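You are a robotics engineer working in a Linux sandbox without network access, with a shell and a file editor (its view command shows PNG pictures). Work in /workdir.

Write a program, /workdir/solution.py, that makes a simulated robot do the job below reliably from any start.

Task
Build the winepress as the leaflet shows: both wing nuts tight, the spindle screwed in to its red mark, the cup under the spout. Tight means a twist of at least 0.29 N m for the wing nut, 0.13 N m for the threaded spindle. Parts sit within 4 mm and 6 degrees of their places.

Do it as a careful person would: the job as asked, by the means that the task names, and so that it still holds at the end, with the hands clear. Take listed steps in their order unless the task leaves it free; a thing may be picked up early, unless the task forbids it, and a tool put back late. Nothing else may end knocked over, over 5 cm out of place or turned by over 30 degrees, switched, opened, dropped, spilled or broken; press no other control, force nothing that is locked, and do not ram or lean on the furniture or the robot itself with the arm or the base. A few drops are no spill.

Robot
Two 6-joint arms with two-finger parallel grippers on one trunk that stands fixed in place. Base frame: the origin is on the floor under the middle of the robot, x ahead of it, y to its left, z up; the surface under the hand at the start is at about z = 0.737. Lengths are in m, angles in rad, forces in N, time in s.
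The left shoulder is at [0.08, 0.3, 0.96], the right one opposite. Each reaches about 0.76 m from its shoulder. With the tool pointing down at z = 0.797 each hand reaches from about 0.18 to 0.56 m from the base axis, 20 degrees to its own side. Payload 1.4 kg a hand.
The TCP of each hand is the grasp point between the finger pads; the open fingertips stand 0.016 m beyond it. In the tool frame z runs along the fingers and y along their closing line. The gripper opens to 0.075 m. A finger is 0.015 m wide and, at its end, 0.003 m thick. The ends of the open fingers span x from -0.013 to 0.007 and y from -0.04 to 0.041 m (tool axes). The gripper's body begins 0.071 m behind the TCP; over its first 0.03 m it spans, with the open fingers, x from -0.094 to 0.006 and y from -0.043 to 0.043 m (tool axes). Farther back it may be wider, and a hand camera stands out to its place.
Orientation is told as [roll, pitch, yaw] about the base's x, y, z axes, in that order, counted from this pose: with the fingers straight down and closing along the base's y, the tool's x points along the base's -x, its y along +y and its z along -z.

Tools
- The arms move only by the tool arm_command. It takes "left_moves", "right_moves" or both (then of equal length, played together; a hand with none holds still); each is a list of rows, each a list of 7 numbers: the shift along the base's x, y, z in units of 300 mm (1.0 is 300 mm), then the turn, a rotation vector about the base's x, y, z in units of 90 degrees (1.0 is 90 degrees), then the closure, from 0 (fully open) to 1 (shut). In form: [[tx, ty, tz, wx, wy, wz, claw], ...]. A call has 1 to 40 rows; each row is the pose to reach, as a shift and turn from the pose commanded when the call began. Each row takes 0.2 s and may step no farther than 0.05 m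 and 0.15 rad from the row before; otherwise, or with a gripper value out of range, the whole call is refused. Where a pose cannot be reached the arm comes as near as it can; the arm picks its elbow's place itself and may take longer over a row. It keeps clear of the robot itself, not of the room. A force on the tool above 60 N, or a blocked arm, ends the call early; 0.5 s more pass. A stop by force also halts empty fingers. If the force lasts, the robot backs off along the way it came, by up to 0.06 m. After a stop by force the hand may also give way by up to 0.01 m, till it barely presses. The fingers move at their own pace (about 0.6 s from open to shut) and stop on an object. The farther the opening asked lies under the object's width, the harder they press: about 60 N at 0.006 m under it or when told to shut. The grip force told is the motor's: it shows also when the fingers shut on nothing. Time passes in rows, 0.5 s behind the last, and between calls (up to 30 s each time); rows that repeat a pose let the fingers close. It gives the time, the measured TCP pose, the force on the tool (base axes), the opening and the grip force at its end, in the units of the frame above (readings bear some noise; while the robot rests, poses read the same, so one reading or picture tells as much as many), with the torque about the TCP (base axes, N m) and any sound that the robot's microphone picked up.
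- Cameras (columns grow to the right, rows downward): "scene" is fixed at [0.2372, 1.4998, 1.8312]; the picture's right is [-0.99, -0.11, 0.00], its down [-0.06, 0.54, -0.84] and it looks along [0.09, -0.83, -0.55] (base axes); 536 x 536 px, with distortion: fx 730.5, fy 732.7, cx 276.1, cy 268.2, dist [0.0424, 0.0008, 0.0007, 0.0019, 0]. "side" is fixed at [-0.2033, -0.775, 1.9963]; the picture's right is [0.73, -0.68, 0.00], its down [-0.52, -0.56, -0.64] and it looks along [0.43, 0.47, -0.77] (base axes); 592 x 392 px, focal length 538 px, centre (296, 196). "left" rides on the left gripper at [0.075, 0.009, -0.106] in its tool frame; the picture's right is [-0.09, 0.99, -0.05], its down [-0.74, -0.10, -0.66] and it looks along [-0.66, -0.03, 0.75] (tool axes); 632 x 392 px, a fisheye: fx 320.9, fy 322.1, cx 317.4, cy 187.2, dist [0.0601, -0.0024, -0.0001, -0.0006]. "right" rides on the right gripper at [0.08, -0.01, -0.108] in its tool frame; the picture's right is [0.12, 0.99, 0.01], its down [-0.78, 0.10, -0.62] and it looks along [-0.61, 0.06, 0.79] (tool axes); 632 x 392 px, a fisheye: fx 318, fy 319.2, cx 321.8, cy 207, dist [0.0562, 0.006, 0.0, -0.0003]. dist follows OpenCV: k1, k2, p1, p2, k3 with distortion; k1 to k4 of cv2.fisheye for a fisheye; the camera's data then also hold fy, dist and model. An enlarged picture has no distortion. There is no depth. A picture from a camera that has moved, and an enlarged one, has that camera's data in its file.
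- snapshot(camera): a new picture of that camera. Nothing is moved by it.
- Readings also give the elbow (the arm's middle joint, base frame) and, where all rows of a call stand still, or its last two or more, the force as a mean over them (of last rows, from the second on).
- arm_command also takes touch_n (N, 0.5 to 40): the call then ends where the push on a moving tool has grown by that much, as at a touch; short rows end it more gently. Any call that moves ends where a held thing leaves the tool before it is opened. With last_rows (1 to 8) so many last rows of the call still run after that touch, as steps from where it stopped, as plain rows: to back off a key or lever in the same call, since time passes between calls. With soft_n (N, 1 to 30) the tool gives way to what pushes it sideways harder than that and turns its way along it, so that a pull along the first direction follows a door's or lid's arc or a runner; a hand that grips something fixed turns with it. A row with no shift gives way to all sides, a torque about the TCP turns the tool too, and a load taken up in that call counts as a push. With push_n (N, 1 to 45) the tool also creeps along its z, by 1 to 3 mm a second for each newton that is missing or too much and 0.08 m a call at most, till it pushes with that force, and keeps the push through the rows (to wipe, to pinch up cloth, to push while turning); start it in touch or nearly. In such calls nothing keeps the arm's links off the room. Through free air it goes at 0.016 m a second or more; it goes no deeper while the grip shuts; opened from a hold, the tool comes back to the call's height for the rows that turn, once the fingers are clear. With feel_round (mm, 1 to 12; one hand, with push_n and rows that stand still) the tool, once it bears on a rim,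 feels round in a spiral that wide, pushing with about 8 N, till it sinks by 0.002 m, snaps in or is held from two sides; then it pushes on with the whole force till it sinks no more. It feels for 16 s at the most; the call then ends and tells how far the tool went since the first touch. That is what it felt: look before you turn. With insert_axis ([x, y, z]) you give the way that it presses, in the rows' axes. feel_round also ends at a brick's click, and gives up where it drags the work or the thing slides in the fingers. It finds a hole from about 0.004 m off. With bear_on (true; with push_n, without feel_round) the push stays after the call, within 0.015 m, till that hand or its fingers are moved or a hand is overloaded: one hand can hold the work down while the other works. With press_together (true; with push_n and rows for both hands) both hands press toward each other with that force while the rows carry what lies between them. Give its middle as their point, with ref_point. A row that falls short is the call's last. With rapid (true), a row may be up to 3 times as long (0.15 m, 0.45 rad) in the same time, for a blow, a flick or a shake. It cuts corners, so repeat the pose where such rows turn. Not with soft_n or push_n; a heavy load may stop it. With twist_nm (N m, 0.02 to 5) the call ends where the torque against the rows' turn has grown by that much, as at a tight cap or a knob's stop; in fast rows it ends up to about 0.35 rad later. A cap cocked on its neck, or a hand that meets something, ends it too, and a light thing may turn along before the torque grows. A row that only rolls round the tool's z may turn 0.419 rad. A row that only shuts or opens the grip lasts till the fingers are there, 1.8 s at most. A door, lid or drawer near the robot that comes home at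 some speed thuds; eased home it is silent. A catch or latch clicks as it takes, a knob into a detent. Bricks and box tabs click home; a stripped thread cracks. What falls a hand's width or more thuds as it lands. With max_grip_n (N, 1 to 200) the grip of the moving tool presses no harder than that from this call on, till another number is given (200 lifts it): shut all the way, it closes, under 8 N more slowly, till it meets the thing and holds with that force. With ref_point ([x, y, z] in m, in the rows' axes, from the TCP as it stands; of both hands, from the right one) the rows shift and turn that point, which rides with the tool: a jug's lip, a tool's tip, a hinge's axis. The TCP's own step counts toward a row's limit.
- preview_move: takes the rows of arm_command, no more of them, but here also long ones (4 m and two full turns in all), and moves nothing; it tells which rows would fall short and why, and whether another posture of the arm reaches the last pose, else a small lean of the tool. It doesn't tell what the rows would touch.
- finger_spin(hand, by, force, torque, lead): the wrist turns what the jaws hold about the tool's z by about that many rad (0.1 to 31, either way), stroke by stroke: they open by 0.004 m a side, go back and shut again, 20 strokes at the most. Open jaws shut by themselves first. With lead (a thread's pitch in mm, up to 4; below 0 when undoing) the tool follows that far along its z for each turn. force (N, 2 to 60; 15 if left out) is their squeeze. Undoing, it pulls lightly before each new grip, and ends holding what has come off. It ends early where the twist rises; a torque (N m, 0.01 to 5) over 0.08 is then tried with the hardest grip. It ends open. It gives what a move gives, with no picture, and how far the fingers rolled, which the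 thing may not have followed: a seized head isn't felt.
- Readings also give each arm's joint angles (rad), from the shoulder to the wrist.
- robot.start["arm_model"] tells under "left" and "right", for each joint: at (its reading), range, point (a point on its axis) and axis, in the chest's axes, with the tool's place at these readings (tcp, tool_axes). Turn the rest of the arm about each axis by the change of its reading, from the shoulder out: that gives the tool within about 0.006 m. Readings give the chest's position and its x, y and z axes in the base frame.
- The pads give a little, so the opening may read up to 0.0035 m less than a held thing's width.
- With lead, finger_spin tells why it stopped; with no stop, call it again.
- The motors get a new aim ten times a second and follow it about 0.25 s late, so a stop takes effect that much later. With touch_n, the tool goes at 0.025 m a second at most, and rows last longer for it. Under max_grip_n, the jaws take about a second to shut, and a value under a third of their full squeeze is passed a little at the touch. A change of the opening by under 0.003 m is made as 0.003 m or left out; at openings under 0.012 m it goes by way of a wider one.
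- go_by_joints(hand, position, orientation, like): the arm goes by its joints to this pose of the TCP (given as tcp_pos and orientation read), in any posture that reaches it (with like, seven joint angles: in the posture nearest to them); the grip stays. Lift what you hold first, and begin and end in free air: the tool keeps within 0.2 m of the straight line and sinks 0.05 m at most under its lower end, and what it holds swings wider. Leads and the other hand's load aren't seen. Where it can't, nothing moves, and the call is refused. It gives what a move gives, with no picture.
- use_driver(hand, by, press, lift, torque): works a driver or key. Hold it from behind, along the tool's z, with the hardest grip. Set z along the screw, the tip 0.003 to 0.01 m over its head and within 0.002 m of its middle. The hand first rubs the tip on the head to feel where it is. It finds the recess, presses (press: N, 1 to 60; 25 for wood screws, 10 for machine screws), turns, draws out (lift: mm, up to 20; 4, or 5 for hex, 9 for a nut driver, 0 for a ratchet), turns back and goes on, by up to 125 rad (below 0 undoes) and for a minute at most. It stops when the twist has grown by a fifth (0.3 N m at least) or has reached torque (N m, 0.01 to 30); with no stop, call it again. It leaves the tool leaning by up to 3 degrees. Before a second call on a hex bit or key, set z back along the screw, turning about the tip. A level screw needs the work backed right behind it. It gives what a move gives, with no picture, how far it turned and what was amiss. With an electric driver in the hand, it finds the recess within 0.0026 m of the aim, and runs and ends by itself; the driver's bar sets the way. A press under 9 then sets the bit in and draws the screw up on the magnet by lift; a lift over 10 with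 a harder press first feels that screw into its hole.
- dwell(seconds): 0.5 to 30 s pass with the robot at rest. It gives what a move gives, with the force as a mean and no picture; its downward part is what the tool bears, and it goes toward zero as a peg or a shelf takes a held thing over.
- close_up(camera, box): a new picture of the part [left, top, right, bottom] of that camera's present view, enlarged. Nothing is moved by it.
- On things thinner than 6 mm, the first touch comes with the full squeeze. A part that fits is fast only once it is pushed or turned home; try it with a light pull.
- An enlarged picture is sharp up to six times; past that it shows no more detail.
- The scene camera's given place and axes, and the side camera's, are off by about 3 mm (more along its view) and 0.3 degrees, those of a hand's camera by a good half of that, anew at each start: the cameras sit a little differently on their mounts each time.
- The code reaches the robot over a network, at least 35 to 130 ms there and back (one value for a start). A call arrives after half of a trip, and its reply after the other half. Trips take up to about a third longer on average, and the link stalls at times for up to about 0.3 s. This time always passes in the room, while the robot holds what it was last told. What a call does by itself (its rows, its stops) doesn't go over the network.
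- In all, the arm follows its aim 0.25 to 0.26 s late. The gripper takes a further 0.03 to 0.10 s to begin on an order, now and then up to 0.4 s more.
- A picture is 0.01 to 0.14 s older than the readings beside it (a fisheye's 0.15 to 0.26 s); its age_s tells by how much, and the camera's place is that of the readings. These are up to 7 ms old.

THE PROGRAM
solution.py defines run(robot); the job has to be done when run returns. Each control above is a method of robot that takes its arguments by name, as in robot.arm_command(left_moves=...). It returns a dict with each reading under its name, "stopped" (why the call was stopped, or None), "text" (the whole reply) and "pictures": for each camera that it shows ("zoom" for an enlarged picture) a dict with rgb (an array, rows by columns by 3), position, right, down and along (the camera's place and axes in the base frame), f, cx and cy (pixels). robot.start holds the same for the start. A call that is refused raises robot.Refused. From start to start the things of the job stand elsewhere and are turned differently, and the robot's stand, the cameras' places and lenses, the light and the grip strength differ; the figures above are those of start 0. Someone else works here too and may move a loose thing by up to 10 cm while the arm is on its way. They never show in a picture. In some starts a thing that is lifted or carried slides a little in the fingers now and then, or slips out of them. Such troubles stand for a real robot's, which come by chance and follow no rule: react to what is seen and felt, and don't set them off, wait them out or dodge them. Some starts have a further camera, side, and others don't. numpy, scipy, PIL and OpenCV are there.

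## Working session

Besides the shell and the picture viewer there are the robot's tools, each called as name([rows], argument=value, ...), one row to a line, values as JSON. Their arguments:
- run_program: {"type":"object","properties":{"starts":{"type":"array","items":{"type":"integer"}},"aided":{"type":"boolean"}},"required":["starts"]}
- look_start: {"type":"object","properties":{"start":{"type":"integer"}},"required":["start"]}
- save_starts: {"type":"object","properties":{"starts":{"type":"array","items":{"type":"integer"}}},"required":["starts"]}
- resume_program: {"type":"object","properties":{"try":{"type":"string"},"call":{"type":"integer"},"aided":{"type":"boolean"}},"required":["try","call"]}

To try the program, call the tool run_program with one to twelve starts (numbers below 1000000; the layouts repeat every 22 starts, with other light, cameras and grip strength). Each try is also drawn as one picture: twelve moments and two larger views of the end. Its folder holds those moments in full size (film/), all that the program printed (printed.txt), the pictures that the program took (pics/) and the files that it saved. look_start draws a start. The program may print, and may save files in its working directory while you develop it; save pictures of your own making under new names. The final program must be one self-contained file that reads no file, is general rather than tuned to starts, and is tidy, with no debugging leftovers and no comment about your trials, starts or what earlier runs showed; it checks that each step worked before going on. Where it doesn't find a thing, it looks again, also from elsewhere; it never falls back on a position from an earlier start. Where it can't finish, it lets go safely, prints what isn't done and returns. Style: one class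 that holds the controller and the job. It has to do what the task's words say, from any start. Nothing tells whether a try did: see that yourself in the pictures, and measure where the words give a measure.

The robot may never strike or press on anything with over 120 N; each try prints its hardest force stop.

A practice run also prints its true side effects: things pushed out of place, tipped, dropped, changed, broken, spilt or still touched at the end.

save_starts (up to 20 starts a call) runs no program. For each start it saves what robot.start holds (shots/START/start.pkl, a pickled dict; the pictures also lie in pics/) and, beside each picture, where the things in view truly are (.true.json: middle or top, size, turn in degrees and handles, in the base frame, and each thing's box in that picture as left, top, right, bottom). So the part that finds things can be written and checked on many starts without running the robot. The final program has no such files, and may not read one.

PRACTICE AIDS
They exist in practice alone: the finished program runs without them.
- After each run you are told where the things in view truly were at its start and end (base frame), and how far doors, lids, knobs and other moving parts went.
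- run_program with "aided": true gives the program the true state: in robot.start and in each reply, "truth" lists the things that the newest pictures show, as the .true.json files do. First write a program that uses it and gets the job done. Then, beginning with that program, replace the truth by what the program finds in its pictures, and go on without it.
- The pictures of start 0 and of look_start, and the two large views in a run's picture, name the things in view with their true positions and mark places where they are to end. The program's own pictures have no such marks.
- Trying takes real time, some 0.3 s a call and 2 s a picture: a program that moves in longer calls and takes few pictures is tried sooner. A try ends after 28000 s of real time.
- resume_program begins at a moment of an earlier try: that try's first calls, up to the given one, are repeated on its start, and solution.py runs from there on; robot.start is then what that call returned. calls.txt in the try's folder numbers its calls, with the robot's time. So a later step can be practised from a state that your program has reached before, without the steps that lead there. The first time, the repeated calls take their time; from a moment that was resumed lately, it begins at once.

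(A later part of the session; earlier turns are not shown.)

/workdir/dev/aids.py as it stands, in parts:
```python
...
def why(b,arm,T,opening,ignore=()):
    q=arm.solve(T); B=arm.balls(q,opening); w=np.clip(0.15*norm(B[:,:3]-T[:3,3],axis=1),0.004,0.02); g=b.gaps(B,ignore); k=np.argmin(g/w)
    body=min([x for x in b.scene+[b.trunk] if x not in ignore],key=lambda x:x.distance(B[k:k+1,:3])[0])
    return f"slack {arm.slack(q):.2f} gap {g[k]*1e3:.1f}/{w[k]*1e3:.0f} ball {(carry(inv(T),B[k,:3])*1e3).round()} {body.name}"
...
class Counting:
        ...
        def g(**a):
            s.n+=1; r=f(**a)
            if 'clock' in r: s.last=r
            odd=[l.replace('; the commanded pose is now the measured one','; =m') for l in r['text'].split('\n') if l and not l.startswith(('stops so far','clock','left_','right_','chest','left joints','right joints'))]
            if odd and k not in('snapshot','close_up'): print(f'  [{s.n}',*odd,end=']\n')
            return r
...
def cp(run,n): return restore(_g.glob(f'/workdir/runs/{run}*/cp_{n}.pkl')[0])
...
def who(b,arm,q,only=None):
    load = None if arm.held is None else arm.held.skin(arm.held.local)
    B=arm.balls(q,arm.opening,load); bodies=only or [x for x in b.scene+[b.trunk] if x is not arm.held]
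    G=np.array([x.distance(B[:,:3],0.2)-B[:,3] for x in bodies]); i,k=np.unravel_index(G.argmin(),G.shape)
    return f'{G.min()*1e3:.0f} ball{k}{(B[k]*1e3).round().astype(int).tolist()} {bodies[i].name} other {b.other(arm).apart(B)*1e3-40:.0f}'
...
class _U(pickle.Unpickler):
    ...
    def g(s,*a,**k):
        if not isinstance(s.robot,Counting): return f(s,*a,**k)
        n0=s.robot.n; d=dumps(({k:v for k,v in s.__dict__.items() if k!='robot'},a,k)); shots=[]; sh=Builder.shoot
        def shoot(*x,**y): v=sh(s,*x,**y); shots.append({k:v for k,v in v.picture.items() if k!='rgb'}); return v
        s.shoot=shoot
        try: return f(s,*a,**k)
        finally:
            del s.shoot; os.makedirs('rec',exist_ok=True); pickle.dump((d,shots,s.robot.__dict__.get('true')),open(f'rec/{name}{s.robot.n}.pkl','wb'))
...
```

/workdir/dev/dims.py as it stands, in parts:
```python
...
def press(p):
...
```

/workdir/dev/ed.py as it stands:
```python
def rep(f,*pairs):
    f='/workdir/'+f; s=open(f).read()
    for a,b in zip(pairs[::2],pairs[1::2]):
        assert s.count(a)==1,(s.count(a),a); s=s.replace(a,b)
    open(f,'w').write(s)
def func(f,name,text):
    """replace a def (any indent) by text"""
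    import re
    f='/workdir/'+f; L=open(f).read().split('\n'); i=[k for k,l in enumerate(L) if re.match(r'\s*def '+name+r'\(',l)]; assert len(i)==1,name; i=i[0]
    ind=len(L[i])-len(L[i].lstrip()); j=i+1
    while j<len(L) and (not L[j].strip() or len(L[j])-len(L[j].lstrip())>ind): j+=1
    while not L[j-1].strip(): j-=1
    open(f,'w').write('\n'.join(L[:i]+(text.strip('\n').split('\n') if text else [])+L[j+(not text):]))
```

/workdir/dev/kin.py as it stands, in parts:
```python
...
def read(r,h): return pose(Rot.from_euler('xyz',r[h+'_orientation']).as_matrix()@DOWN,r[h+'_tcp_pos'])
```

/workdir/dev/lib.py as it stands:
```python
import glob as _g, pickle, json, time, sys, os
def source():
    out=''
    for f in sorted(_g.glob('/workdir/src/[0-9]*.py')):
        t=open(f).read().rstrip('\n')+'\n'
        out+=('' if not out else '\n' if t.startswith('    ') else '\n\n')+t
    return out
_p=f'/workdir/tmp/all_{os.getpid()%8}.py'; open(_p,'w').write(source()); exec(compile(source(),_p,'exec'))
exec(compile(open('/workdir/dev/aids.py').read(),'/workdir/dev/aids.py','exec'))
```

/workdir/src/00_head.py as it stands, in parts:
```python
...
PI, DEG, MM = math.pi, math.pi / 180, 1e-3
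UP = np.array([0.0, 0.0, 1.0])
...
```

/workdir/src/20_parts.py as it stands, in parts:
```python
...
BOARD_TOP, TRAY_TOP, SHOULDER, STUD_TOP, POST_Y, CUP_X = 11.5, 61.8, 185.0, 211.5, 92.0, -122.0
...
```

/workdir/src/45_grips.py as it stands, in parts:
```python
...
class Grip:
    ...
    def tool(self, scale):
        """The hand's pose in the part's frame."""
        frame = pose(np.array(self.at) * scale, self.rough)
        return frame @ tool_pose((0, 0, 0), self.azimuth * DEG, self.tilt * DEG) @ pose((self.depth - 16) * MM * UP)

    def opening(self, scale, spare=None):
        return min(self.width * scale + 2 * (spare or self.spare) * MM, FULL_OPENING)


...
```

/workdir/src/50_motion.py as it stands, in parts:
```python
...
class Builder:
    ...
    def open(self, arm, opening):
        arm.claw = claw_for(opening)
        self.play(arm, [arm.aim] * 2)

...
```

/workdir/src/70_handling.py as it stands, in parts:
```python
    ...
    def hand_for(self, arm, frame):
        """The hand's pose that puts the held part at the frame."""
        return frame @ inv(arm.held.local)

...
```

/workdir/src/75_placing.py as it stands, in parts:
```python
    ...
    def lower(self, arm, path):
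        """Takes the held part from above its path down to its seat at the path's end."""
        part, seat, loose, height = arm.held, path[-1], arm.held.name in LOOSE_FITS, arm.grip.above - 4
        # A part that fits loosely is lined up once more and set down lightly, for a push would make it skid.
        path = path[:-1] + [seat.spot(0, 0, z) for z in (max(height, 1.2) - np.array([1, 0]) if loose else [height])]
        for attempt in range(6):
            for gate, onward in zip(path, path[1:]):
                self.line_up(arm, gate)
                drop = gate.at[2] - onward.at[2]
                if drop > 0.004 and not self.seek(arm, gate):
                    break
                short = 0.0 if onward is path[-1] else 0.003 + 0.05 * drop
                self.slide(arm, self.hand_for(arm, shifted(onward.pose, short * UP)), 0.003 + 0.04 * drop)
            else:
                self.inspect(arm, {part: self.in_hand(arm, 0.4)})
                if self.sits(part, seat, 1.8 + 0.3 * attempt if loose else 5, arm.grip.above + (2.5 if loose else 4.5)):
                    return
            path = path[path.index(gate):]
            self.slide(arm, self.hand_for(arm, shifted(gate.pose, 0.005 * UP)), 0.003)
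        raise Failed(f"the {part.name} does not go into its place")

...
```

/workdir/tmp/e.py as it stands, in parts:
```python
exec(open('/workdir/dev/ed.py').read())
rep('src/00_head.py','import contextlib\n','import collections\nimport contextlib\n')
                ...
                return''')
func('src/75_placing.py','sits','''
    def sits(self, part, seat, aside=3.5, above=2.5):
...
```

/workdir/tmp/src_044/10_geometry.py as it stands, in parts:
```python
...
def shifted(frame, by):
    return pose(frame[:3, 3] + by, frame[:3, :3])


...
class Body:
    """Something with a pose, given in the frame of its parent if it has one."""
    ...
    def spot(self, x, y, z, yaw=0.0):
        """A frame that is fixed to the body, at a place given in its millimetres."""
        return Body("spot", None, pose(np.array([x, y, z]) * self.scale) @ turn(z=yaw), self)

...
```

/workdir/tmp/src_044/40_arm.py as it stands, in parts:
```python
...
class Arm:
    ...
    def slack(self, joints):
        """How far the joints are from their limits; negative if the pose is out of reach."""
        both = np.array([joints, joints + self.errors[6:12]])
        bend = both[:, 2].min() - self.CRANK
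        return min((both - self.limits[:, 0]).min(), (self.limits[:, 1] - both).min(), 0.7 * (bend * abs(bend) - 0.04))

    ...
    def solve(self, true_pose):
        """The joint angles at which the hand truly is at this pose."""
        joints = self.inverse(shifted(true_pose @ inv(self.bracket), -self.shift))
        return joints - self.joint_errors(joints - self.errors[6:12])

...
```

run_program(starts=[45,28,29,30,32,39,40,41])

```text
start 45: the program ran to its end; ended at 149 s after 87 calls; force stops 0; side effects: winepress foot is still touched; picture: runs/045_start45/film.png
truly, at the start (base frame, m): slotted foot ring middle [0.761, -0.247, 0.752], turned -5.0 degrees; beech stave middle [0.448, 0.393, 0.788], turned 172.0 degrees; beech stave middle [0.441, 0.346, 0.788], turned 172.0 degrees; beech stave middle [0.435, 0.299, 0.788], turned 172.0 degrees; beech stave middle [0.429, 0.253, 0.788], turned 172.0 degrees; beech stave middle [0.422, 0.206, 0.788], turned 172.0 degrees; beech stave middle [0.51, 0.384, 0.788], turned 172.0 degrees; beech stave middle [0.504, 0.338, 0.788], turned -5.0 degrees; beech stave middle [0.497, 0.291, 0.788], turned 172.0 degrees; beech stave middle [0.491, 0.244, 0.788], turned 172.0 degrees; beech stave middle [0.484, 0.197, 0.788], turned -8.0 degrees; grooved top ring middle [0.688, 0.224, 0.751], turned 63.0 degrees; pressing plate middle [0.71, 0.402, 0.774], turned -60.0 degrees; cross beam middle [0.448, -0.161, 0.755], turned 165.0 degrees; juice cup middle [0.381, -0.076, 0.765], turned -20.0 degrees; wing nut middle [0.401, 0.048, 0.75], turned 28.0 degrees
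truly, at the end (base frame, m): slotted foot ring middle [0.595, 0.012, 0.821], turned 85.0 degrees; beech stave middle [0.448, 0.393, 0.788], turned 172.0 degrees; beech stave middle [0.441, 0.346, 0.788], turned 172.0 degrees; beech stave middle [0.435, 0.299, 0.788], turned 172.0 degrees; beech stave middle [0.429, 0.253, 0.788], turned 172.0 degrees; beech stave middle [0.422, 0.206, 0.788], turned 172.0 degrees; beech stave middle [0.51, 0.384, 0.788], turned 172.0 degrees; beech stave middle [0.504, 0.338, 0.788], turned -5.0 degrees; beech stave middle [0.497, 0.291, 0.788], turned 172.0 degrees; beech stave middle [0.491, 0.244, 0.788], turned 172.0 degrees; beech stave middle [0.484, 0.197, 0.788], turned -8.0 degrees; grooved top ring middle [0.688, 0.224, 0.751], turned 63.0 degrees; pressing plate middle [0.71, 0.402, 0.774], turned -60.0 degrees; cross beam middle [0.448, -0.161, 0.755], turned 165.0 degrees; juice cup middle [0.381, -0.076, 0.765], turned -20.0 degrees; wing nut middle [0.401, 0.048, 0.75], turned 28.0 degrees
last: find the parts @86 'NoneType' object has no attribut @87 no room to lay foot ring down. @87 no room to lay foot ring down. @87 no room to lay foot ring down. @87 no room to lay foot ring down. @87 no room to lay foot ring down. @87 no room to lay foot ring down. real 287

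start 28: the program ran to its end; ended at 937 s after 484 calls; force stops 0; side effects: winepress foot is still touched; picture: runs/045_start28/film.png
truly, at the start (base frame, m): slotted foot ring middle [0.753, -0.347, 0.754], turned 43.0 degrees; beech stave middle [0.412, 0.364, 0.787], turned 173.0 degrees; beech stave middle [0.405, 0.32, 0.787], turned 172.0 degrees; beech stave middle [0.398, 0.276, 0.787], turned 171.0 degrees; beech stave middle [0.392, 0.233, 0.787], turned 173.0 degrees; beech stave middle [0.385, 0.189, 0.787], turned 171.0 degrees; beech stave middle [0.47, 0.355, 0.787], turned 171.0 degrees; beech stave middle [0.463, 0.311, 0.787], turned 171.0 degrees; beech stave middle [0.457, 0.267, 0.787], turned 174.0 degrees; beech stave middle [0.45, 0.224, 0.787], turned 171.0 degrees; beech stave middle [0.443, 0.18, 0.787], turned -6.0 degrees; grooved top ring middle [0.6, 0.183, 0.753], turned 24.0 degrees; pressing plate middle [0.609, 0.421, 0.774], turned -167.0 degrees; cross beam middle [0.553, -0.55, 0.756], turned 115.0 degrees; juice cup middle [0.403, -0.057, 0.765], turned -141.0 degrees; wing nut middle [0.44, -0.271, 0.751], turned 0.0 degrees
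truly, at the end (base frame, m): slotted foot ring middle [0.595, -0.069, 0.821], turned 93.0 degrees; beech stave middle [0.412, 0.364, 0.787], turned 173.0 degrees; beech stave middle [0.405, 0.32, 0.787], turned 172.0 degrees; beech stave middle [0.398, 0.276, 0.787], turned 171.0 degrees; beech stave middle [0.392, 0.233, 0.787], turned 173.0 degrees; beech stave middle [0.385, 0.189, 0.787], turned 171.0 degrees; beech stave middle [0.47, 0.355, 0.787], turned 171.0 degrees; beech stave middle [0.463, 0.311, 0.787], turned 171.0 degrees; beech stave middle [0.457, 0.267, 0.787], turned 174.0 degrees; beech stave middle [0.45, 0.224, 0.787], turned 171.0 degrees; beech stave middle [0.443, 0.18, 0.787], turned -6.0 degrees; grooved top ring middle [0.6, 0.183, 0.753], turned 24.0 degrees; pressing plate middle [0.609, 0.421, 0.774], turned -167.0 degrees; cross beam middle [0.553, -0.55, 0.756], turned 115.0 degrees; juice cup middle [0.403, -0.057, 0.765], turned -141.0 degrees; wing nut middle [0.44, -0.271, 0.751], turned 0.0 degrees
last: find the parts @71 'NoneType' object has no attribut @143 'NoneType' object has no attribut @214 'NoneType' object has no attribut @282 'NoneType' object has no attribut @352 'NoneType' object has no attribut @397 foot ring slipped out of fingers. @484 'NoneType' object has no attribut real 1366

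start 29: the program ran to its end; ended at 141 s after 75 calls; force stops 0; side effects: winepress foot is still touched; picture: runs/045_start29/film.png
truly, at the start (base frame, m): slotted foot ring middle [0.698, -0.131, 0.752], turned 116.0 degrees; beech stave middle [0.378, 0.499, 0.786], turned -171.0 degrees; beech stave middle [0.385, 0.454, 0.786], turned -171.0 degrees; beech stave middle [0.392, 0.41, 0.786], turned -171.0 degrees; beech stave middle [0.399, 0.365, 0.786], turned -171.0 degrees; beech stave middle [0.407, 0.321, 0.786], turned -171.0 degrees; beech stave middle [0.437, 0.508, 0.786], turned -171.0 degrees; beech stave middle [0.445, 0.464, 0.786], turned -171.0 degrees; beech stave middle [0.452, 0.419, 0.786], turned -171.0 degrees; beech stave middle [0.459, 0.375, 0.786], turned -171.0 degrees; beech stave middle [0.466, 0.33, 0.786], turned -171.0 degrees; grooved top ring middle [0.65, 0.408, 0.751], turned 103.0 degrees; pressing plate middle [0.417, 0.664, 0.773], turned -32.0 degrees; cross beam middle [0.486, -0.137, 0.755], turned 80.0 degrees; juice cup middle [0.369, 0.053, 0.764], turned -137.0 degrees; wing nut middle [0.399, -0.24, 0.75], turned -24.0 degrees
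truly, at the end (base frame, m): slotted foot ring middle [0.549, 0.121, 0.819], turned -85.0 degrees; beech stave middle [0.378, 0.499, 0.786], turned -171.0 degrees; beech stave middle [0.385, 0.454, 0.786], turned -171.0 degrees; beech stave middle [0.392, 0.41, 0.786], turned -171.0 degrees; beech stave middle [0.399, 0.365, 0.786], turned -171.0 degrees; beech stave middle [0.407, 0.321, 0.786], turned -171.0 degrees; beech stave middle [0.437, 0.508, 0.786], turned -171.0 degrees; beech stave middle [0.445, 0.464, 0.786], turned -171.0 degrees; beech stave middle [0.452, 0.419, 0.786], turned -171.0 degrees; beech stave middle [0.459, 0.375, 0.786], turned -171.0 degrees; beech stave middle [0.466, 0.33, 0.786], turned -171.0 degrees; grooved top ring middle [0.65, 0.408, 0.751], turned 103.0 degrees; pressing plate middle [0.417, 0.664, 0.773], turned -32.0 degrees; cross beam middle [0.486, -0.137, 0.755], turned 80.0 degrees; juice cup middle [0.369, 0.053, 0.764], turned -137.0 degrees; wing nut middle [0.399, -0.24, 0.75], turned -24.0 degrees
last: find the parts @74 'NoneType' object has no attribut @75 no room to lay foot ring down. @75 no room to lay foot ring down. @75 no room to lay foot ring down. @75 no room to lay foot ring down. @75 no room to lay foot ring down. @75 no room to lay foot ring down. real 297

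start 30: the program ran to its end; ended at 918 s after 589 calls; force stops 0; side effects: winepress foot is still touched; picture: runs/045_start30/film.png
truly, at the start (base frame, m): slotted foot ring middle [0.75, -0.341, 0.743], turned 86.0 degrees; beech stave middle [0.405, 0.436, 0.78], turned 177.0 degrees; beech stave middle [0.403, 0.388, 0.78], turned 177.0 degrees; beech stave middle [0.401, 0.34, 0.78], turned 177.0 degrees; beech stave middle [0.399, 0.292, 0.78], turned 177.0 degrees; beech stave middle [0.396, 0.244, 0.78], turned 178.0 degrees; beech stave middle [0.469, 0.433, 0.78], turned 177.0 degrees; beech stave middle [0.467, 0.385, 0.78], turned 177.0 degrees; beech stave middle [0.465, 0.337, 0.78], turned 177.0 degrees; beech stave middle [0.463, 0.289, 0.78], turned 177.0 degrees; beech stave middle [0.46, 0.241, 0.78], turned 177.0 degrees; grooved top ring middle [0.719, 0.282, 0.742], turned -173.0 degrees; pressing plate middle [0.598, 0.447, 0.765], turned 42.0 degrees; cross beam middle [0.528, -0.212, 0.746], turned -176.0 degrees; juice cup middle [0.387, 0.021, 0.756], turned 98.0 degrees; wing nut middle [0.466, -0.47, 0.74], turned -131.0 degrees
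truly, at the end (base frame, m): slotted foot ring middle [0.601, 0.026, 0.809], turned 93.0 degrees; beech stave middle [0.405, 0.436, 0.78], turned 177.0 degrees; beech stave middle [0.403, 0.388, 0.78], turned 177.0 degrees; beech stave middle [0.401, 0.34, 0.78], turned 177.0 degrees; beech stave middle [0.399, 0.292, 0.78], turned 177.0 degrees; beech stave middle [0.396, 0.244, 0.78], turned 178.0 degrees; beech stave middle [0.469, 0.433, 0.78], turned 177.0 degrees; beech stave middle [0.467, 0.385, 0.78], turned 177.0 degrees; beech stave middle [0.465, 0.337, 0.78], turned 177.0 degrees; beech stave middle [0.463, 0.289, 0.78], turned 177.0 degrees; beech stave middle [0.46, 0.241, 0.78], turned 177.0 degrees; grooved top ring middle [0.719, 0.282, 0.742], turned -173.0 degrees; pressing plate middle [0.598, 0.447, 0.765], turned 42.0 degrees; cross beam middle [0.528, -0.212, 0.746], turned -176.0 degrees; juice cup middle [0.387, 0.021, 0.756], turned 98.0 degrees; wing nut middle [0.466, -0.47, 0.74], turned -131.0 degrees
last: find the parts @35 foot ring sits askew in fingers. @152 'NoneType' object has no attribut @263 'NoneType' object has no attribut @357 'NoneType' object has no attribut @461 'NoneType' object has no attribut @587 'NoneType' object has no attribut @589 no free way for right arm. real 1538

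start 32: the program ran to its end; ended at 967 s after 563 calls; force stops 0; side effects: winepress foot is still touched; picture: runs/045_start32/film.png
truly, at the start (base frame, m): slotted foot ring middle [0.756, 0.197, 0.739], turned 0.0 degrees; beech stave middle [0.43, 0.362, 0.774], turned 21.0 degrees; beech stave middle [0.447, 0.321, 0.774], turned -157.0 degrees; beech stave middle [0.464, 0.28, 0.774], turned -157.0 degrees; beech stave middle [0.481, 0.239, 0.774], turned 21.0 degrees; beech stave middle [0.498, 0.198, 0.774], turned -157.0 degrees; beech stave middle [0.485, 0.385, 0.774], turned -157.0 degrees; beech stave middle [0.502, 0.344, 0.774], turned -157.0 degrees; beech stave middle [0.519, 0.303, 0.774], turned -157.0 degrees; beech stave middle [0.536, 0.262, 0.774], turned -157.0 degrees; beech stave middle [0.553, 0.221, 0.774], turned -157.0 degrees; grooved top ring middle [0.733, -0.255, 0.738], turned 28.0 degrees; pressing plate middle [0.734, 0.393, 0.76], turned 23.0 degrees; cross beam middle [0.572, -0.258, 0.742], turned -91.0 degrees; juice cup middle [0.464, -0.168, 0.751], turned 95.0 degrees; wing nut middle [0.527, -0.463, 0.738], turned 28.0 degrees
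truly, at the end (base frame, m): slotted foot ring middle [0.618, 0.001, 0.81], turned -93.0 degrees; beech stave middle [0.43, 0.362, 0.774], turned 21.0 degrees; beech stave middle [0.447, 0.321, 0.774], turned -157.0 degrees; beech stave middle [0.464, 0.28, 0.774], turned -157.0 degrees; beech stave middle [0.481, 0.239, 0.774], turned 21.0 degrees; beech stave middle [0.498, 0.198, 0.774], turned -157.0 degrees; beech stave middle [0.485, 0.385, 0.774], turned -157.0 degrees; beech stave middle [0.502, 0.344, 0.774], turned -157.0 degrees; beech stave middle [0.519, 0.303, 0.774], turned -157.0 degrees; beech stave middle [0.536, 0.262, 0.774], turned -157.0 degrees; beech stave middle [0.553, 0.221, 0.774], turned -157.0 degrees; grooved top ring middle [0.733, -0.255, 0.738], turned 28.0 degrees; pressing plate middle [0.734, 0.393, 0.76], turned 23.0 degrees; cross beam middle [0.572, -0.258, 0.742], turned -91.0 degrees; juice cup middle [0.464, -0.168, 0.751], turned 95.0 degrees; wing nut middle [0.527, -0.463, 0.738], turned 28.0 degrees
last: find the parts @71 fingers do not get around foot ri @161 'NoneType' object has no attribut @246 'NoneType' object has no attribut @311 'NoneType' object has no attribut @386 'NoneType' object has no attribut @492 'NoneType' object has no attribut @563 'NoneType' object has no attribut real 1447

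start 39: the program ran to its end; ended at 943 s after 486 calls; force stops 0; side effects: winepress foot is still touched; picture: runs/045_start39/film.png
truly, at the start (base frame, m): slotted foot ring middle [0.641, -0.329, 0.747], turned -149.0 degrees; beech stave middle [0.364, 0.352, 0.784], turned 175.0 degrees; beech stave middle [0.36, 0.304, 0.784], turned 175.0 degrees; beech stave middle [0.356, 0.256, 0.784], turned -7.0 degrees; beech stave middle [0.352, 0.207, 0.784], turned 175.0 degrees; beech stave middle [0.348, 0.159, 0.784], turned 175.0 degrees; beech stave middle [0.429, 0.347, 0.784], turned 175.0 degrees; beech stave middle [0.425, 0.299, 0.784], turned 175.0 degrees; beech stave middle [0.421, 0.25, 0.784], turned 175.0 degrees; beech stave middle [0.417, 0.202, 0.784], turned 175.0 degrees; beech stave middle [0.413, 0.153, 0.784], turned 176.0 degrees; grooved top ring middle [0.607, 0.171, 0.746], turned 39.0 degrees; pressing plate middle [0.533, 0.406, 0.77], turned 59.0 degrees; cross beam middle [0.491, -0.358, 0.75], turned -97.0 degrees; juice cup middle [0.725, -0.144, 0.76], turned -112.0 degrees; wing nut middle [0.446, -0.243, 0.744], turned -5.0 degrees
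truly, at the end (base frame, m): slotted foot ring middle [0.544, -0.068, 0.82], turned -86.0 degrees; beech stave middle [0.364, 0.352, 0.784], turned 175.0 degrees; beech stave middle [0.36, 0.304, 0.784], turned 175.0 degrees; beech stave middle [0.356, 0.256, 0.784], turned -7.0 degrees; beech stave middle [0.352, 0.207, 0.784], turned 175.0 degrees; beech stave middle [0.348, 0.159, 0.784], turned 175.0 degrees; beech stave middle [0.429, 0.347, 0.784], turned 175.0 degrees; beech stave middle [0.425, 0.299, 0.784], turned 175.0 degrees; beech stave middle [0.421, 0.25, 0.784], turned 175.0 degrees; beech stave middle [0.417, 0.202, 0.784], turned 175.0 degrees; beech stave middle [0.413, 0.153, 0.784], turned 176.0 degrees; grooved top ring middle [0.607, 0.171, 0.746], turned 39.0 degrees; pressing plate middle [0.533, 0.406, 0.77], turned 59.0 degrees; cross beam middle [0.491, -0.358, 0.75], turned -97.0 degrees; juice cup middle [0.725, -0.144, 0.76], turned -112.0 degrees; wing nut middle [0.446, -0.243, 0.744], turned -5.0 degrees
last: find the parts @59 'NoneType' object has no attribut @135 'NoneType' object has no attribut @202 'NoneType' object has no attribut @269 'NoneType' object has no attribut @344 'NoneType' object has no attribut @413 'NoneType' object has no attribut @486 'NoneType' object has no attribut real 1404

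start 40: the program ran to its end; ended at 745 s after 411 calls; force stops 0; side effects: winepress foot is still touched; picture: runs/045_start40/film.png
truly, at the start (base frame, m): slotted foot ring middle [0.595, 0.155, 0.74], turned -88.0 degrees; beech stave middle [0.427, 0.281, 0.774], turned 170.0 degrees; beech stave middle [0.419, 0.237, 0.774], turned 170.0 degrees; beech stave middle [0.411, 0.194, 0.774], turned 170.0 degrees; beech stave middle [0.404, 0.15, 0.774], turned 170.0 degrees; beech stave middle [0.396, 0.106, 0.774], turned 170.0 degrees; beech stave middle [0.485, 0.271, 0.774], turned 170.0 degrees; beech stave middle [0.477, 0.227, 0.774], turned 170.0 degrees; beech stave middle [0.47, 0.183, 0.774], turned -12.0 degrees; beech stave middle [0.462, 0.14, 0.774], turned 170.0 degrees; beech stave middle [0.454, 0.096, 0.774], turned 170.0 degrees; grooved top ring middle [0.714, -0.214, 0.739], turned -82.0 degrees; pressing plate middle [0.587, 0.406, 0.76], turned -95.0 degrees; cross beam middle [0.575, -0.47, 0.743], turned -172.0 degrees; juice cup middle [0.541, -0.361, 0.751], turned -172.0 degrees; wing nut middle [0.332, -0.044, 0.738], turned 2.0 degrees
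truly, at the end (base frame, m): slotted foot ring middle [0.641, 0.206, 0.74], turned -61.0 degrees; beech stave middle [0.427, 0.281, 0.774], turned 170.0 degrees; beech stave middle [0.419, 0.237, 0.774], turned 170.0 degrees; beech stave middle [0.411, 0.194, 0.774], turned 170.0 degrees; beech stave middle [0.404, 0.15, 0.774], turned 170.0 degrees; beech stave middle [0.396, 0.106, 0.774], turned 170.0 degrees; beech stave middle [0.485, 0.271, 0.774], turned 170.0 degrees; beech stave middle [0.477, 0.227, 0.774], turned 170.0 degrees; beech stave middle [0.47, 0.183, 0.774], turned -12.0 degrees; beech stave middle [0.462, 0.14, 0.774], turned 170.0 degrees; beech stave middle [0.454, 0.096, 0.774], turned 170.0 degrees; grooved top ring middle [0.714, -0.214, 0.739], turned -82.0 degrees; pressing plate middle [0.587, 0.406, 0.76], turned -95.0 degrees; cross beam middle [0.575, -0.47, 0.743], turned -172.0 degrees; juice cup middle [0.541, -0.361, 0.751], turned -172.0 degrees; wing nut middle [0.332, -0.044, 0.738], turned 2.0 degrees
last: find the parts @65 'NoneType' object has no attribut @141 'NoneType' object has no attribut @237 'NoneType' object has no attribut @240 foot ring slipped out of fingers. @335 'NoneType' object has no attribut @377 fingers do not get around foot ri @411 fingers do not get around foot ri real 1192

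start 41: the program ran to its end; ended at 1207 s after 814 calls; force stops 1, the hardest at 70 N; side effects: winepress foot is still touched; picture: runs/045_start41/film.png
truly, at the start (base frame, m): slotted foot ring middle [0.673, -0.327, 0.742], turned -17.0 degrees; beech stave middle [0.307, 0.375, 0.775], turned 179.0 degrees; beech stave middle [0.306, 0.332, 0.775], turned 179.0 degrees; beech stave middle [0.305, 0.289, 0.775], turned 179.0 degrees; beech stave middle [0.304, 0.247, 0.775], turned 1.0 degrees; beech stave middle [0.304, 0.204, 0.775], turned 179.0 degrees; beech stave middle [0.364, 0.374, 0.775], turned 2.0 degrees; beech stave middle [0.363, 0.331, 0.775], turned 179.0 degrees; beech stave middle [0.362, 0.289, 0.775], turned 1.0 degrees; beech stave middle [0.361, 0.246, 0.775], turned 179.0 degrees; beech stave middle [0.361, 0.203, 0.775], turned 179.0 degrees; grooved top ring middle [0.59, 0.237, 0.741], turned -28.0 degrees; pressing plate middle [0.503, 0.431, 0.762], turned 112.0 degrees; cross beam middle [0.585, -0.182, 0.745], turned -167.0 degrees; juice cup middle [0.43, -0.348, 0.753], turned -126.0 degrees; wing nut middle [0.497, -0.484, 0.74], turned 150.0 degrees
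truly, at the end (base frame, m): slotted foot ring middle [0.523, -0.022, 0.807], turned 97.0 degrees; beech stave middle [0.307, 0.375, 0.775], turned 179.0 degrees; beech stave middle [0.306, 0.332, 0.775], turned 179.0 degrees; beech stave middle [0.305, 0.289, 0.775], turned 179.0 degrees; beech stave middle [0.304, 0.247, 0.775], turned 1.0 degrees; beech stave middle [0.304, 0.204, 0.775], turned 179.0 degrees; beech stave middle [0.364, 0.374, 0.775], turned 2.0 degrees; beech stave middle [0.363, 0.331, 0.775], turned 179.0 degrees; beech stave middle [0.362, 0.289, 0.775], turned 1.0 degrees; beech stave middle [0.361, 0.246, 0.775], turned 179.0 degrees; beech stave middle [0.361, 0.203, 0.775], turned 179.0 degrees; grooved top ring middle [0.59, 0.237, 0.741], turned -28.0 degrees; pressing plate middle [0.503, 0.431, 0.762], turned 112.0 degrees; cross beam middle [0.585, -0.182, 0.745], turned -167.0 degrees; juice cup middle [0.43, -0.348, 0.753], turned -126.0 degrees; wing nut middle [0.497, -0.484, 0.74], turned 150.0 degrees
last: find the parts @58 'NoneType' object has no attribut @351 right arm was stopped on its way. @437 'NoneType' object has no attribut @546 'NoneType' object has no attribut @673 'NoneType' object has no attribut @740 'NoneType' object has no attribut @814 'NoneType' object has no attribut real 1890
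```

```bash
cd /workdir && python3 - <<'E'
exec(open('/workdir/dev/ed.py').read())
rep('src/75_placing.py','''        path = path[:-1] + [seat.spot(0, 0, z) for z in (max(height, 1.2) - np.array([1, 0]) if loose else [height])]
''','''        heights = max(height, 1.2) - np.array([1, 0]) if loose else [height]
        path = path[:-1] + [Body("gate", None, shifted(seat.local, z * MM * UP), seat.parent) for z in heights]
''')
E
for s in 30 32 41 40 28; do echo == $s; grep -v -E "^  File|^    |^Traceback|^Attr" runs/045_start$s/log.txt > tmp/l.txt; awk '{buf[NR]=$0} /^Trying/ && !/NoneType/{for(i=NR-5;i<=NR;i++) print substr(buf[i],1,200); print "--"}' tmp/l.txt | grep -v "^top ring\|^foot ring" ; done; grep -h -o "plan foot ring.*" runs/045_start41/log.txt | head -14
```

```text
== 30
  look29 r[1.1 -3.2 0.1|0.6 -0.3 -0.1] foot[0.6 -0.3 -0.1|0.1 0.1 -0.1] 54/57 54/57 54/57
  look31 r[-0.0 -0.2 0.1|-0.1 -0.2 -0.1] foot[0.3 0.4 -0.0|0.0 -0.0 -0.2] 54/55 54/55 53/55
closed 25.2 23.8 [0.9 0.2 -0.1|-0.1 0.1 -0.3]
  look35 r[0.0 0.0 0.0|0.0 0.0 0.0] foot[-0.1 2.2 -0.5|-1.2 -0.7 -0.8] 53/53
in hand [0.7 0.6 -0.3|0.9 -1.3 0.0]
Trying to set the foot ring: the foot ring sits askew in the fingers.
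--
   leg [-1.37 -0.17 -3.21]
travel: no free way for the right arm
   leg [-0.84 -2.89 -1.21]
travel: no free way for the right arm
travel: no free way for the right arm
Trying to set the foot ring: no free way for the right arm.
--
== 32
   leg [-10.22  -0.9  -12.35]
   leg [-10.42   0.2  -10.05]
  look66 l[1.5 0.7 0.4|-0.2 0.2 -0.0] foot[-0.4 0.4 0.1|-0.1 0.0 -0.0] 62/62
  look68 l[-0.4 1.2 -1.1|-0.1 -0.1 -0.0] foot[0.3 -0.3 -0.0|0.0 0.0 0.1] 59/61
Trying to set the foot ring: the fingers do not get around the foot ring.
--
== 41
line up [4.9 3.5 -2.8|1.6 -3.0 0.4]
  look345 r[-2.1 1.1 -2.4|-0.3 -0.3 0.1] foot[0.0 0.1 0.0|0.0 -0.0 -0.0] 54/57
line up [4.9 3.7 -2.9|1.7 -3.0 0.5]
seek [-6.3 -3.5 0.8|-2.1 3.3 -0.2] [-21.3  14.5  43.2]
  [351 stopped in row 2 (right hand): the force on the tool passed its limit at 70 N (the readings are from after the stop); =m]
Trying to set the foot ring: the right arm was stopped on its way.
--
== 40
## FAIL: call 237 t=408.9
   leg [-0.37 -1.03 -0.61]
   leg [-0.56  0.82 -2.68]
  [240 stopped in row 4 (left hand): the held thing left the tool; =m]
travel: the foot ring slipped out of the fingers
Trying to set the foot ring: the foot ring slipped out of the fingers.
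--
   leg [-8.62 -4.91 -7.76]
   leg [-8.52 -1.61 -6.46]
  look372 l[-1.6 1.1 -1.8|-0.2 -0.1 0.2] foot[-1.4 -0.2 -0.0|-0.2 -0.0 -0.3] 60/55
  look374 l[0.1 -0.1 -0.4|0.0 0.0 0.0] foot[0.6 -0.2 -0.0|-0.1 0.0 0.2] 57/53 57/54 57/54
Trying to set the foot ring: the fingers do not get around the foot ring.
--
   leg [-4.84  1.22 -2.01]
   leg [-10.76  -3.91  -8.47]
  look406 l[-1.3 1.0 -1.4|-0.2 -0.1 0.2] foot[-0.9 -0.2 -0.0|-0.1 -0.0 -0.3] 61/57
  look408 l[0.1 0.0 -0.3|-0.0 0.1 0.1] foot[0.3 -0.0 -0.1|-0.1 -0.0 0.1] 56/52 56/52 55/52
Trying to set the foot ring: the fingers do not get around the foot ring.
--
== 28
closed 23.6 22.0 [-0.9 0.3 -0.5|0.2 -0.4 -0.2]
  look396 r[0.0 0.0 0.0|0.0 0.0 0.0] foot[-1.2 1.5 0.2|-0.1 0.1 -1.0] 54/54
in hand [-0.3 0.7 -1.0|0.9 -0.5 0.5]
  [397 stopped in row 6 (right hand): the held thing left the tool; =m]
travel: the foot ring slipped out of the fingers
Trying to set the foot ring: the foot ring slipped out of the fingers.
--
plan foot ring 1.9 right 0 38 1.5; -;
plan foot ring 1.4 right 234 32 1.5; -;
plan foot ring 1.4 right 234 38 1.5; -;
plan foot ring 1.0 right -18 38 1.5; -;
plan foot ring 1.0 right -18 38 1.5; -;
plan foot ring 1.0 right -36 38 1.5; -;
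plan foot ring 1.0 right -36 38 1.5; -;
```

```bash
cd /workdir && cat src/40_arm.py | sed -n '/^class Arm/,$p' | sed '/def stance/,$d' ; grep -v -E "^  File|^    |^Traceback|^Attr" runs/045_start41/log.txt | sed -n '/FAIL: call 58/,/FAIL: call 351/p' | grep -v "^  look" | sed -n '18,50p' | cut -c1-120
```

```text
class Arm:
    """Kinematics of an arm, and a running estimate of how its true hand differs from the readings.

    Joint angles are (swing, shoulder, elbow, wrist pitch, wrist yaw, roll) as read, signed alike for both arms.
    The errors are the joints' backlash (6), their offsets (6), their sag (3), a shift of the whole arm (3) and
    the shift and turn of the camera on its bracket (6)."""

    LEAD, UPPER, FORE, CRANK, WRIST = 0.02, 0.264, 0.2523, 0.2402, 0.074
    TOOL = np.array([0.044, 0.0, 0.1662])
    HOME = np.array([0.0, 0.47, 1.615, 1.057, 0.0, 0.0])  # here the offsets leave the TCP's place true
    PLAY = np.array([0.0022, 0.0022, 0.0015, 0.004, 0.006, 0.006])
    FRICTION = np.array([0.001, 0.004, 0.0015, 0.011, 0.007, 0.009])  # how far each joint trails its command
    DROOPS = np.array([[-20, -35, -20, -50, -25, -30], [20, 20, 55, 25, 25, 30]]) / 1000  # how far each may rest off it

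    def __init__(self, name, start):
        self.name, self.side = name, 1 if name == "left" else -1
        model = start["arm_model"][name]
        self.base = np.array(start["chest position"]) + [*model["point"][0][:2], model["point"][1][2]]
        self.limits = np.delete(np.array(model["range"]), 2, 0) - np.array([0, 0, 0, 0, PI / 2, 0])[:, None]
        self.limits[0], self.limits[2, 0], self.limits[4] = (-1.9, 1.9), self.CRANK + 0.12, (-1.35, 1.35)
        self.home = self.forward(self.HOME)
        self.home_motion = self.home[:3, :3] @ self.motions(self.HOME)[:3]
        self.errors = np.r_[np.zeros(12), 0.0015, 0.004, 0.015, np.zeros(9)]
        self.doubt = np.diag(np.r_[self.PLAY, 0.007, 0.004, 0.018, 0.06, 0.025, 0.045, 0.003, 0.004, 0.01,
                                   0.001, 0.001, 0.002, [0.001] * 3, [0.003] * 3] ** 2)
        self.hand = Body("hand", gripper_shape(75))
        self.held = self.grip = self.lay = None  # the part in the hand, how it is held and how it lay before
        self.aim = self.joints = self.inverse(self.reading(start))
        self.lead, self.droop, self.claw = np.zeros(6), np.array([0, -0.005, 0.018, -0.018, 0, 0]), 0.0
        self.command = self.forward(self.aim - self.droop)
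        self.mount = inv(self.reading(start)) @ camera_pose(start["pictures"][name])
        self.camera = View(start["pictures"][name], self.hand, self.mount)
        self.update(start)

    def reading(self, reply):
        axes = Rotation.from_euler("xyz", reply[self.name + "_orientation"]).as_matrix() @ TOOL_DOWN
        return pose(reply[self.name + "_tcp_pos"], axes)

    def links(self, joints):
        """Shoulder, elbow, pitch joint and wrist centre; the wrist's axes; the tool's pose."""
        swing, shoulder, elbow, pitch, yaw, roll = joints
        out = np.array([math.cos(swing), math.sin(swing), 0])
        points = [self.base + self.LEAD * out]
        for length, angle in ((self.UPPER, shoulder), (self.FORE, shoulder + elbow - self.CRANK),
                              (self.WRIST, shoulder + elbow + pitch)):
            points.append(points[-1] + length * (math.sin(angle) * out + math.cos(angle) * UP))
        wrist = rot(swing * UP) @ rot([0, shoulder + elbow + pitch, 0])
        axes = wrist @ rot([yaw, 0, 0]) @ rot(roll * UP)
        return points, wrist, pose(points[-1] + axes @ self.TOOL, axes)

    def forward(self, joints):
        """The tool's pose as it is read."""
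        return self.links(joints)[2]

    def inverse(self, tool):
        """Joint angles for a tool pose as it is read, whatever the limits; if it is too far, the elbow bends back."""
        centre = tool[:3, 3] - tool[:3, :3] @ self.TOOL - self.base
        swing = heading(centre)
        axes = rot(-swing * UP) @ tool[:3, :3]
        lean = math.atan2(axes[0, 2], axes[2, 2]) % (2 * PI)
        out = norm(centre[:2]) - self.LEAD - self.WRIST * math.sin(lean)
        high = centre[2] - self.WRIST * math.cos(lean)
        cosine = (out ** 2 + high ** 2 - self.UPPER ** 2 - self.FORE ** 2) / (2 * self.UPPER * self.FORE)
        bend = math.acos(max(-1.0, cosine)) if cosine < 1 else 1 - cosine
        shoulder = math.atan2(out, high) - math.atan2(self.FORE * math.sin(bend), self.UPPER + self.FORE * math.cos(bend))
        return np.array([swing, shoulder, bend + self.CRANK, lean - shoulder - bend - self.CRANK,
                         -math.asin(max(-1.0, min(1.0, axes[1, 2]))), math.atan2(axes[1, 0], axes[1, 1])])

    def slack(self, joints):
        """How far the joints are from their limits; negative if the pose is out of reach."""
        both = np.array([joints, joints + self.errors[6:12]])
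        bend = both[:, 2].min() - self.CRANK
        return min((both - self.limits[:, 0]).min(), (self.limits[:, 1] - both).min(), 0.7 * (bend * abs(bend) - 0.04))

    def levers(self, joints):
        """How much of its greatest load shoulder, elbow and wrist pitch each bear."""
        angles = np.cumsum(joints[1:4]) - [0, self.CRANK, 0]
        lengths = [self.UPPER, self.FORE, self.WRIST + 0.04 * math.cos(joints[4])]
        return np.cumsum((lengths * np.sin(angles))[::-1])[::-1] / [0.4, 0.3, 0.11]

    def joint_errors(self, joints):
        return self.errors[:6] + self.errors[6:12] + np.r_[0, self.errors[12:15] * self.levers(joints), 0, 0]

    def place(self, joints):
        """Where the hand truly is at these joint angles."""
        return shifted(self.forward(joints + self.joint_errors(joints)), self.shift) @ self.bracket

    def solve(self, true_pose):
        """The joint angles at which the hand truly is at this pose."""
        joints = self.inverse(shifted(true_pose @ inv(self.bracket), -self.shift))
        return joints - self.joint_errors(joints - self.errors[6:12])

    def commands(self, route):
        """The poses to command, a row each, so that the soft and sticky joints follow a route of joint angles."""
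        poses = [self.command]
        for joints in route:
            self.lead, self.aim = np.clip(self.lead + 5 * (joints - self.aim), -self.FRICTION, self.FRICTION), joints
            poses += line(poses[-1], self.forward(np.clip(joints + self.lead - self.droop, *self.limits.T)), 0.048)
        return poses[1:]

    def trim(self, share):
        """Puts a share of the way that the joints are off their aim down to their droop."""
        miss = np.clip(share * (self.joints - self.aim), *(self.DROOPS - self.droop))
        self.droop, self.aim = self.droop + miss, self.aim + miss

    @property
    def grips(self):
        """Whether something keeps the jaws from closing as far as they are told."""
        return self.opening > (1 - self.claw) * FULL_OPENING + 0.003

    @property
    def lag(self):
        """From where the hand is to where it is meant to be."""
        return (self.forward(self.aim) - self.read)[:3, 3]

    def motions(self, joints):
        """How each joint shifts and turns the hand, in the hand's axes."""
        points, wrist, tool = self.links(joints)
        axes = np.array([UP, wrist[:, 1], wrist[:, 1], wrist[:, 1], wrist[:, 0], tool[:3, 2]])
        arms = tool[:3, 3] - np.array([self.base, *points, points[3]])
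        return np.r_[tool[:3, :3].T @ np.cross(axes, arms).T, tool[:3, :3].T @ axes.T]

    def influence(self, joints):
        """How each of the errors shifts and turns the hand, in the hand's axes."""
        truly = joints + self.joint_errors(joints)
        motions, shifts = self.motions(truly), np.r_[self.forward(truly)[:3, :3].T, np.zeros((3, 3))]
        return np.c_[motions, motions - shifts @ self.home_motion, motions[:, 1:4] * self.levers(joints), shifts, np.eye(6)]

    def hand_doubt(self):
        influence = self.influence(self.joints)
        return influence @ self.doubt @ influence.T

    def believe(self, errors, doubt):
        self.errors, self.doubt = errors, (doubt + doubt.T) / 2
        self.shift = errors[15:18] + (self.home - self.forward(self.HOME + errors[6:12]))[:3, 3]
        self.bracket = nudged(np.eye(4), errors[18:])
        self.hand.local = self.place(self.joints)

    def loosen(self, kept):
        """Forgets all but a part of what is known about the backlash."""
        keep = np.r_[np.ones(6) * kept, np.ones(18)]
        fresh = np.diag((1 - keep ** 2) * np.r_[self.PLAY, np.zeros(18)] ** 2)
        self.believe(self.errors * keep, self.doubt * np.outer(keep, keep) + fresh)

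    def distrust(self, shift):
        """Allows that the whole arm may be off by about this much more."""
        self.doubt = self.doubt + np.diag(np.r_[np.zeros(15), [shift ** 2] * 3, np.zeros(6)])

    def update(self, reply):
        """Takes in the readings of a reply."""
        self.opening, self.squeeze, self.force, self.torque = [
            np.array(reply[self.name + key])[()] for key in ("_width", "_grasp_force", "_wrist_force", "_ft_torque")]
        self.hand.shape = gripper_shape(max(0, round(self.opening / MM)))
        self.stand_at(self.reading(reply))

    def stand_at(self, read):
        before, self.read, self.joints = self.joints, read, self.inverse(read)
        self.loosen(0.97 * np.exp(-np.abs(self.joints - before) / 0.25))

    def learn(self, seen_pose, noise=0.0, left=0.0):
        """Takes in the hand's pose as seen: either a measurement and its noise, or an estimate and the doubt left."""
        doubt = self.hand_doubt() + noise
        gain = self.doubt @ self.influence(self.joints).T @ np.linalg.inv(doubt)
        self.believe(self.errors + gain @ offset(self.place(self.joints), seen_pose),
                     self.doubt - gain @ (doubt - left) @ gain.T)

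foot ring 1.28 0.92 [0.544, -0.295, 0.74]; top ring 1.55 0 [0.587, 0.237, 0.739]; beam 1.27 0.7 [0.584, -0.182, 0.743]; 
   leg [-5.74  1.26  0.98]
closed 22.5 21.2 [-0.2 -0.4 -1.1|-0.3 -0.2 0.2]
in hand [-0.5 -0.5 -2.0|0.3 -0.2 1.2]
   leg [7.7  5.34 3.64]
   leg [4.6  1.14 1.34]
   leg [-4.11 -1.38 -1.02]
line up [0.0 -6.8 -6.4|-1.2 -0.5 -0.4]
line up [-1.9 -0.4 -3.1|0.2 0.0 -0.3]
line up [0.2 0.2 0.2|0.0 -0.2 0.1]
seek [-1.1 -0.2 -6.3|0.2 -0.0 -0.2] [ 1.3  1.1 -2.9]
line up [1.4 1.1 -7.9|-0.1 -0.7 0.2]
line up [4.8 4.3 -5.3|1.5 -2.2 0.2]
line up [5.0 4.0 -5.0|1.4 -2.3 0.3]
line up [4.9 4.3 -4.8|1.7 -2.3 0.2]
line up [4.9 4.4 -4.9|1.9 -2.3 0.1]
line up [4.9 4.2 -4.7|1.6 -2.3 0.2]
seek [-6.8 -2.6 0.5|-1.2 2.9 -0.4] [-20.9   8.8  36.7]
line up [4.9 4.4 -3.5|1.9 -2.7 0.1]
line up [4.9 4.2 -3.5|1.9 -2.7 0.2]
line up [4.9 4.2 -3.3|1.8 -2.7 0.2]
line up [4.9 4.6 -3.4|2.3 -2.7 -0.0]
line up [5.0 4.2 -3.3|2.0 -2.7 0.2]
line up [4.9 4.1 -3.2|1.8 -2.8 0.2]
seek [-6.3 -2.6 0.0|-1.4 3.1 -0.3] [-20.1  10.8  37.7]
line up [4.9 4.1 -3.4|1.9 -2.8 0.3]
line up [4.9 4.3 -3.3|2.2 -2.8 0.0]
line up [4.9 4.1 -3.3|1.9 -2.8 0.3]
line up [4.8 4.5 -3.3|2.3 -2.8 0.1]
line up [4.9 3.9 -3.1|1.7 -2.9 0.4]
line up [4.9 4.2 -3.1|2.0 -2.9 0.2]
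seek [-6.5 -2.6 0.1|-1.7 3.2 -0.2] [-19.5  12.4  37.2]
line up [4.9 3.9 -3.3|1.8 -2.8 0.4]
```

```bash
cd /workdir && cat > tmp/a.py <<'E'
exec(open('/workdir/dev/lib.py').read())
for run,n in (('045_start32',71),('045_start40',377),('045_start40',411),('045_start41',351)):
    b=cp(run,n)
    for a in b.arms:
        if norm(a.lag)>0.004 or a.held:
            print(run,n,a.name,'lag',a.lag/MM,'force',a.force,'dq',(a.aim-a.joints)*1e3,'q',a.joints,'slack',round(a.slack(a.aim),2),'droop',a.droop*1e3)
            print('    ',who(b,a,a.joints), a.opening, a.hand.at)
for run,n in (('045_start45',86),('045_start29',74),('045_start30',35),('045_start30',589)):
    b=cp(run,n); a=[a for a in b.arms if a.held][0]; g=a.grip
    print(run,n,a.name,g.azimuth,g.tilt,a.lay[:3,3],b.table.at)
    l=(a.held.parent,a.held.local); a.held.parent=None; a.held.local=a.lay
    for z in (0,0.025): print('   ',why(b,a,shifted(a.lay,z*UP)@g.tool(b.scale),g.opening(b.scale,4.5)))
    a.held.parent,a.held.local=l
    if n==35:
        for yaw in (PI/2,-PI/2):
          for z in (STUD_TOP+14,TRAY_TOP+1.5):
            f=b.press.spot(0,0,z,yaw).pose; print(why(b,a,b.hand_for(a,f),a.opening,[a.held]), '|',why(b,a,f@g.tool(b.scale),a.opening,[a.held]),a.solve(f@g.tool(b.scale)))
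    if n==589: print(who(b,a,a.joints),a.hand.at,a.joints)
E
python3 tmp/a.py
```

```text
045_start32 71 left lag [-13.47   0.5  -12.87] force [1.  0.1 0.2] dq [  1.09 -20.33  82.63 -31.56   4.27   3.1 ] q [-0.03  1.26  0.88  0.3   0.52  0.5 ] slack 0.33 droop [ -0.35  20.   -20.    25.     2.41  -0.62]
     1 ball7[673, 197, 746, 2] foot ring other 516 0.0386 [0.68 0.22 0.76]
045_start40 377 left lag [-17.37   3.5  -14.31] force [ 1.2 -0.4  3.7] dq [  0.12  -0.35  45.03  12.94 -13.07   4.4 ] q [-0.08  1.04  1.24  0.45  0.66  1.  ] slack 0.68 droop [ -7.04  20.   -20.    13.44  24.89 -13.99]
     0 ball7[574, 176, 747, 2] foot ring other 499 0.0378 [0.59 0.19 0.76]
045_start40 411 left lag [-15.14   3.2  -14.18] force [-1.5  0.4  4.6] dq [ 0.82 -0.63 48.58 -3.6  -8.93 -0.8 ] q [-0.09  1.04  1.25  0.4   0.62  0.9 ] slack 0.72 droop [ -5.69  14.76 -20.    13.35  16.99 -11.78]
     0 ball7[580, 170, 747, 2] foot ring other 494 0.0376 [0.6  0.19 0.76]
045_start41 351 right lag [ 0. -0.  0.] force [-5.   4.9 12.3] dq [0. 0. 0. 0. 0. 0.] q [0.6  0.8  1.37 0.69 0.53 1.02] slack 0.82 droop [ 20.   -32.24 -11.47 -50.    25.    -8.96]
     1 ball209[516, 57, 805, 0] press other 100 0.0223 [ 0.49 -0.06  0.82]
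045_start45 86 left -54 58 [ 0.5  -0.05  1.03] [0.59 0.01 0.74]
    slack 0.91 gap 2.2/4 ball [  2. -20.  -8.] foot ring
    slack 0.74 gap 52.0/20 ball [  17.   34. -315.] trunk
045_start29 74 left 234 58 [ 0.45 -0.15  0.94] [0.55 0.12 0.74]
    slack 0.47 gap 2.0/4 ball [ 2. 19. -8.] foot ring
    slack 0.45 gap 33.5/20 ball [  61.    6. -116.] foot ring
045_start30 35 right -54 48 [ 0.75 -0.34  0.73] [0.6  0.03 0.73]
    slack 0.03 gap 14.3/20 ball [  85.   -3. -112.] table
    slack 0.03 gap 39.3/20 ball [  85.   -3. -112.] table
slack -0.12 gap 32.4/20 ball [  85.   -3. -112.] press | slack 0.04 gap 48.7/20 ball [  73.   -3. -113.] press [ 0.63  0.95  0.56  0.8  -0.03 -0.07]
slack 0.52 gap 19.7/20 ball [  85.   -3. -112.] press | slack 0.58 gap 22.1/20 ball [  85.   -3. -112.] press [ 0.63  0.99  1.18  0.14 -0.03 -0.07]
slack -5.89 gap -96.6/20 ball [-323. -162.  666.] trunk | slack -6.12 gap -97.2/20 ball [-320. -157.  690.] trunk [ 0.48  2.53 -2.7   4.18  0.15  2.97]
slack -4.49 gap -101.5/20 ball [-383. -141.  484.] trunk | slack -4.73 gap -101.7/20 ball [-385. -139.  510.] trunk [ 0.48  2.72 -2.34  3.63  0.15  2.97]
045_start30 589 right -36 48 [ 0.69 -0.31  0.73] [0.6  0.03 0.73]
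    slack 0.73 gap 14.2/20 ball [  85.   -3. -112.] table
    slack 0.73 gap 34.9/20 ball [  85.   -3. -112.] spindle
-0 ball153[527, 23, 797, 0] press other 366 [0.55 0.06 0.82] [ 0.6   1.24  0.55  0.81 -0.2  -0.37]
```

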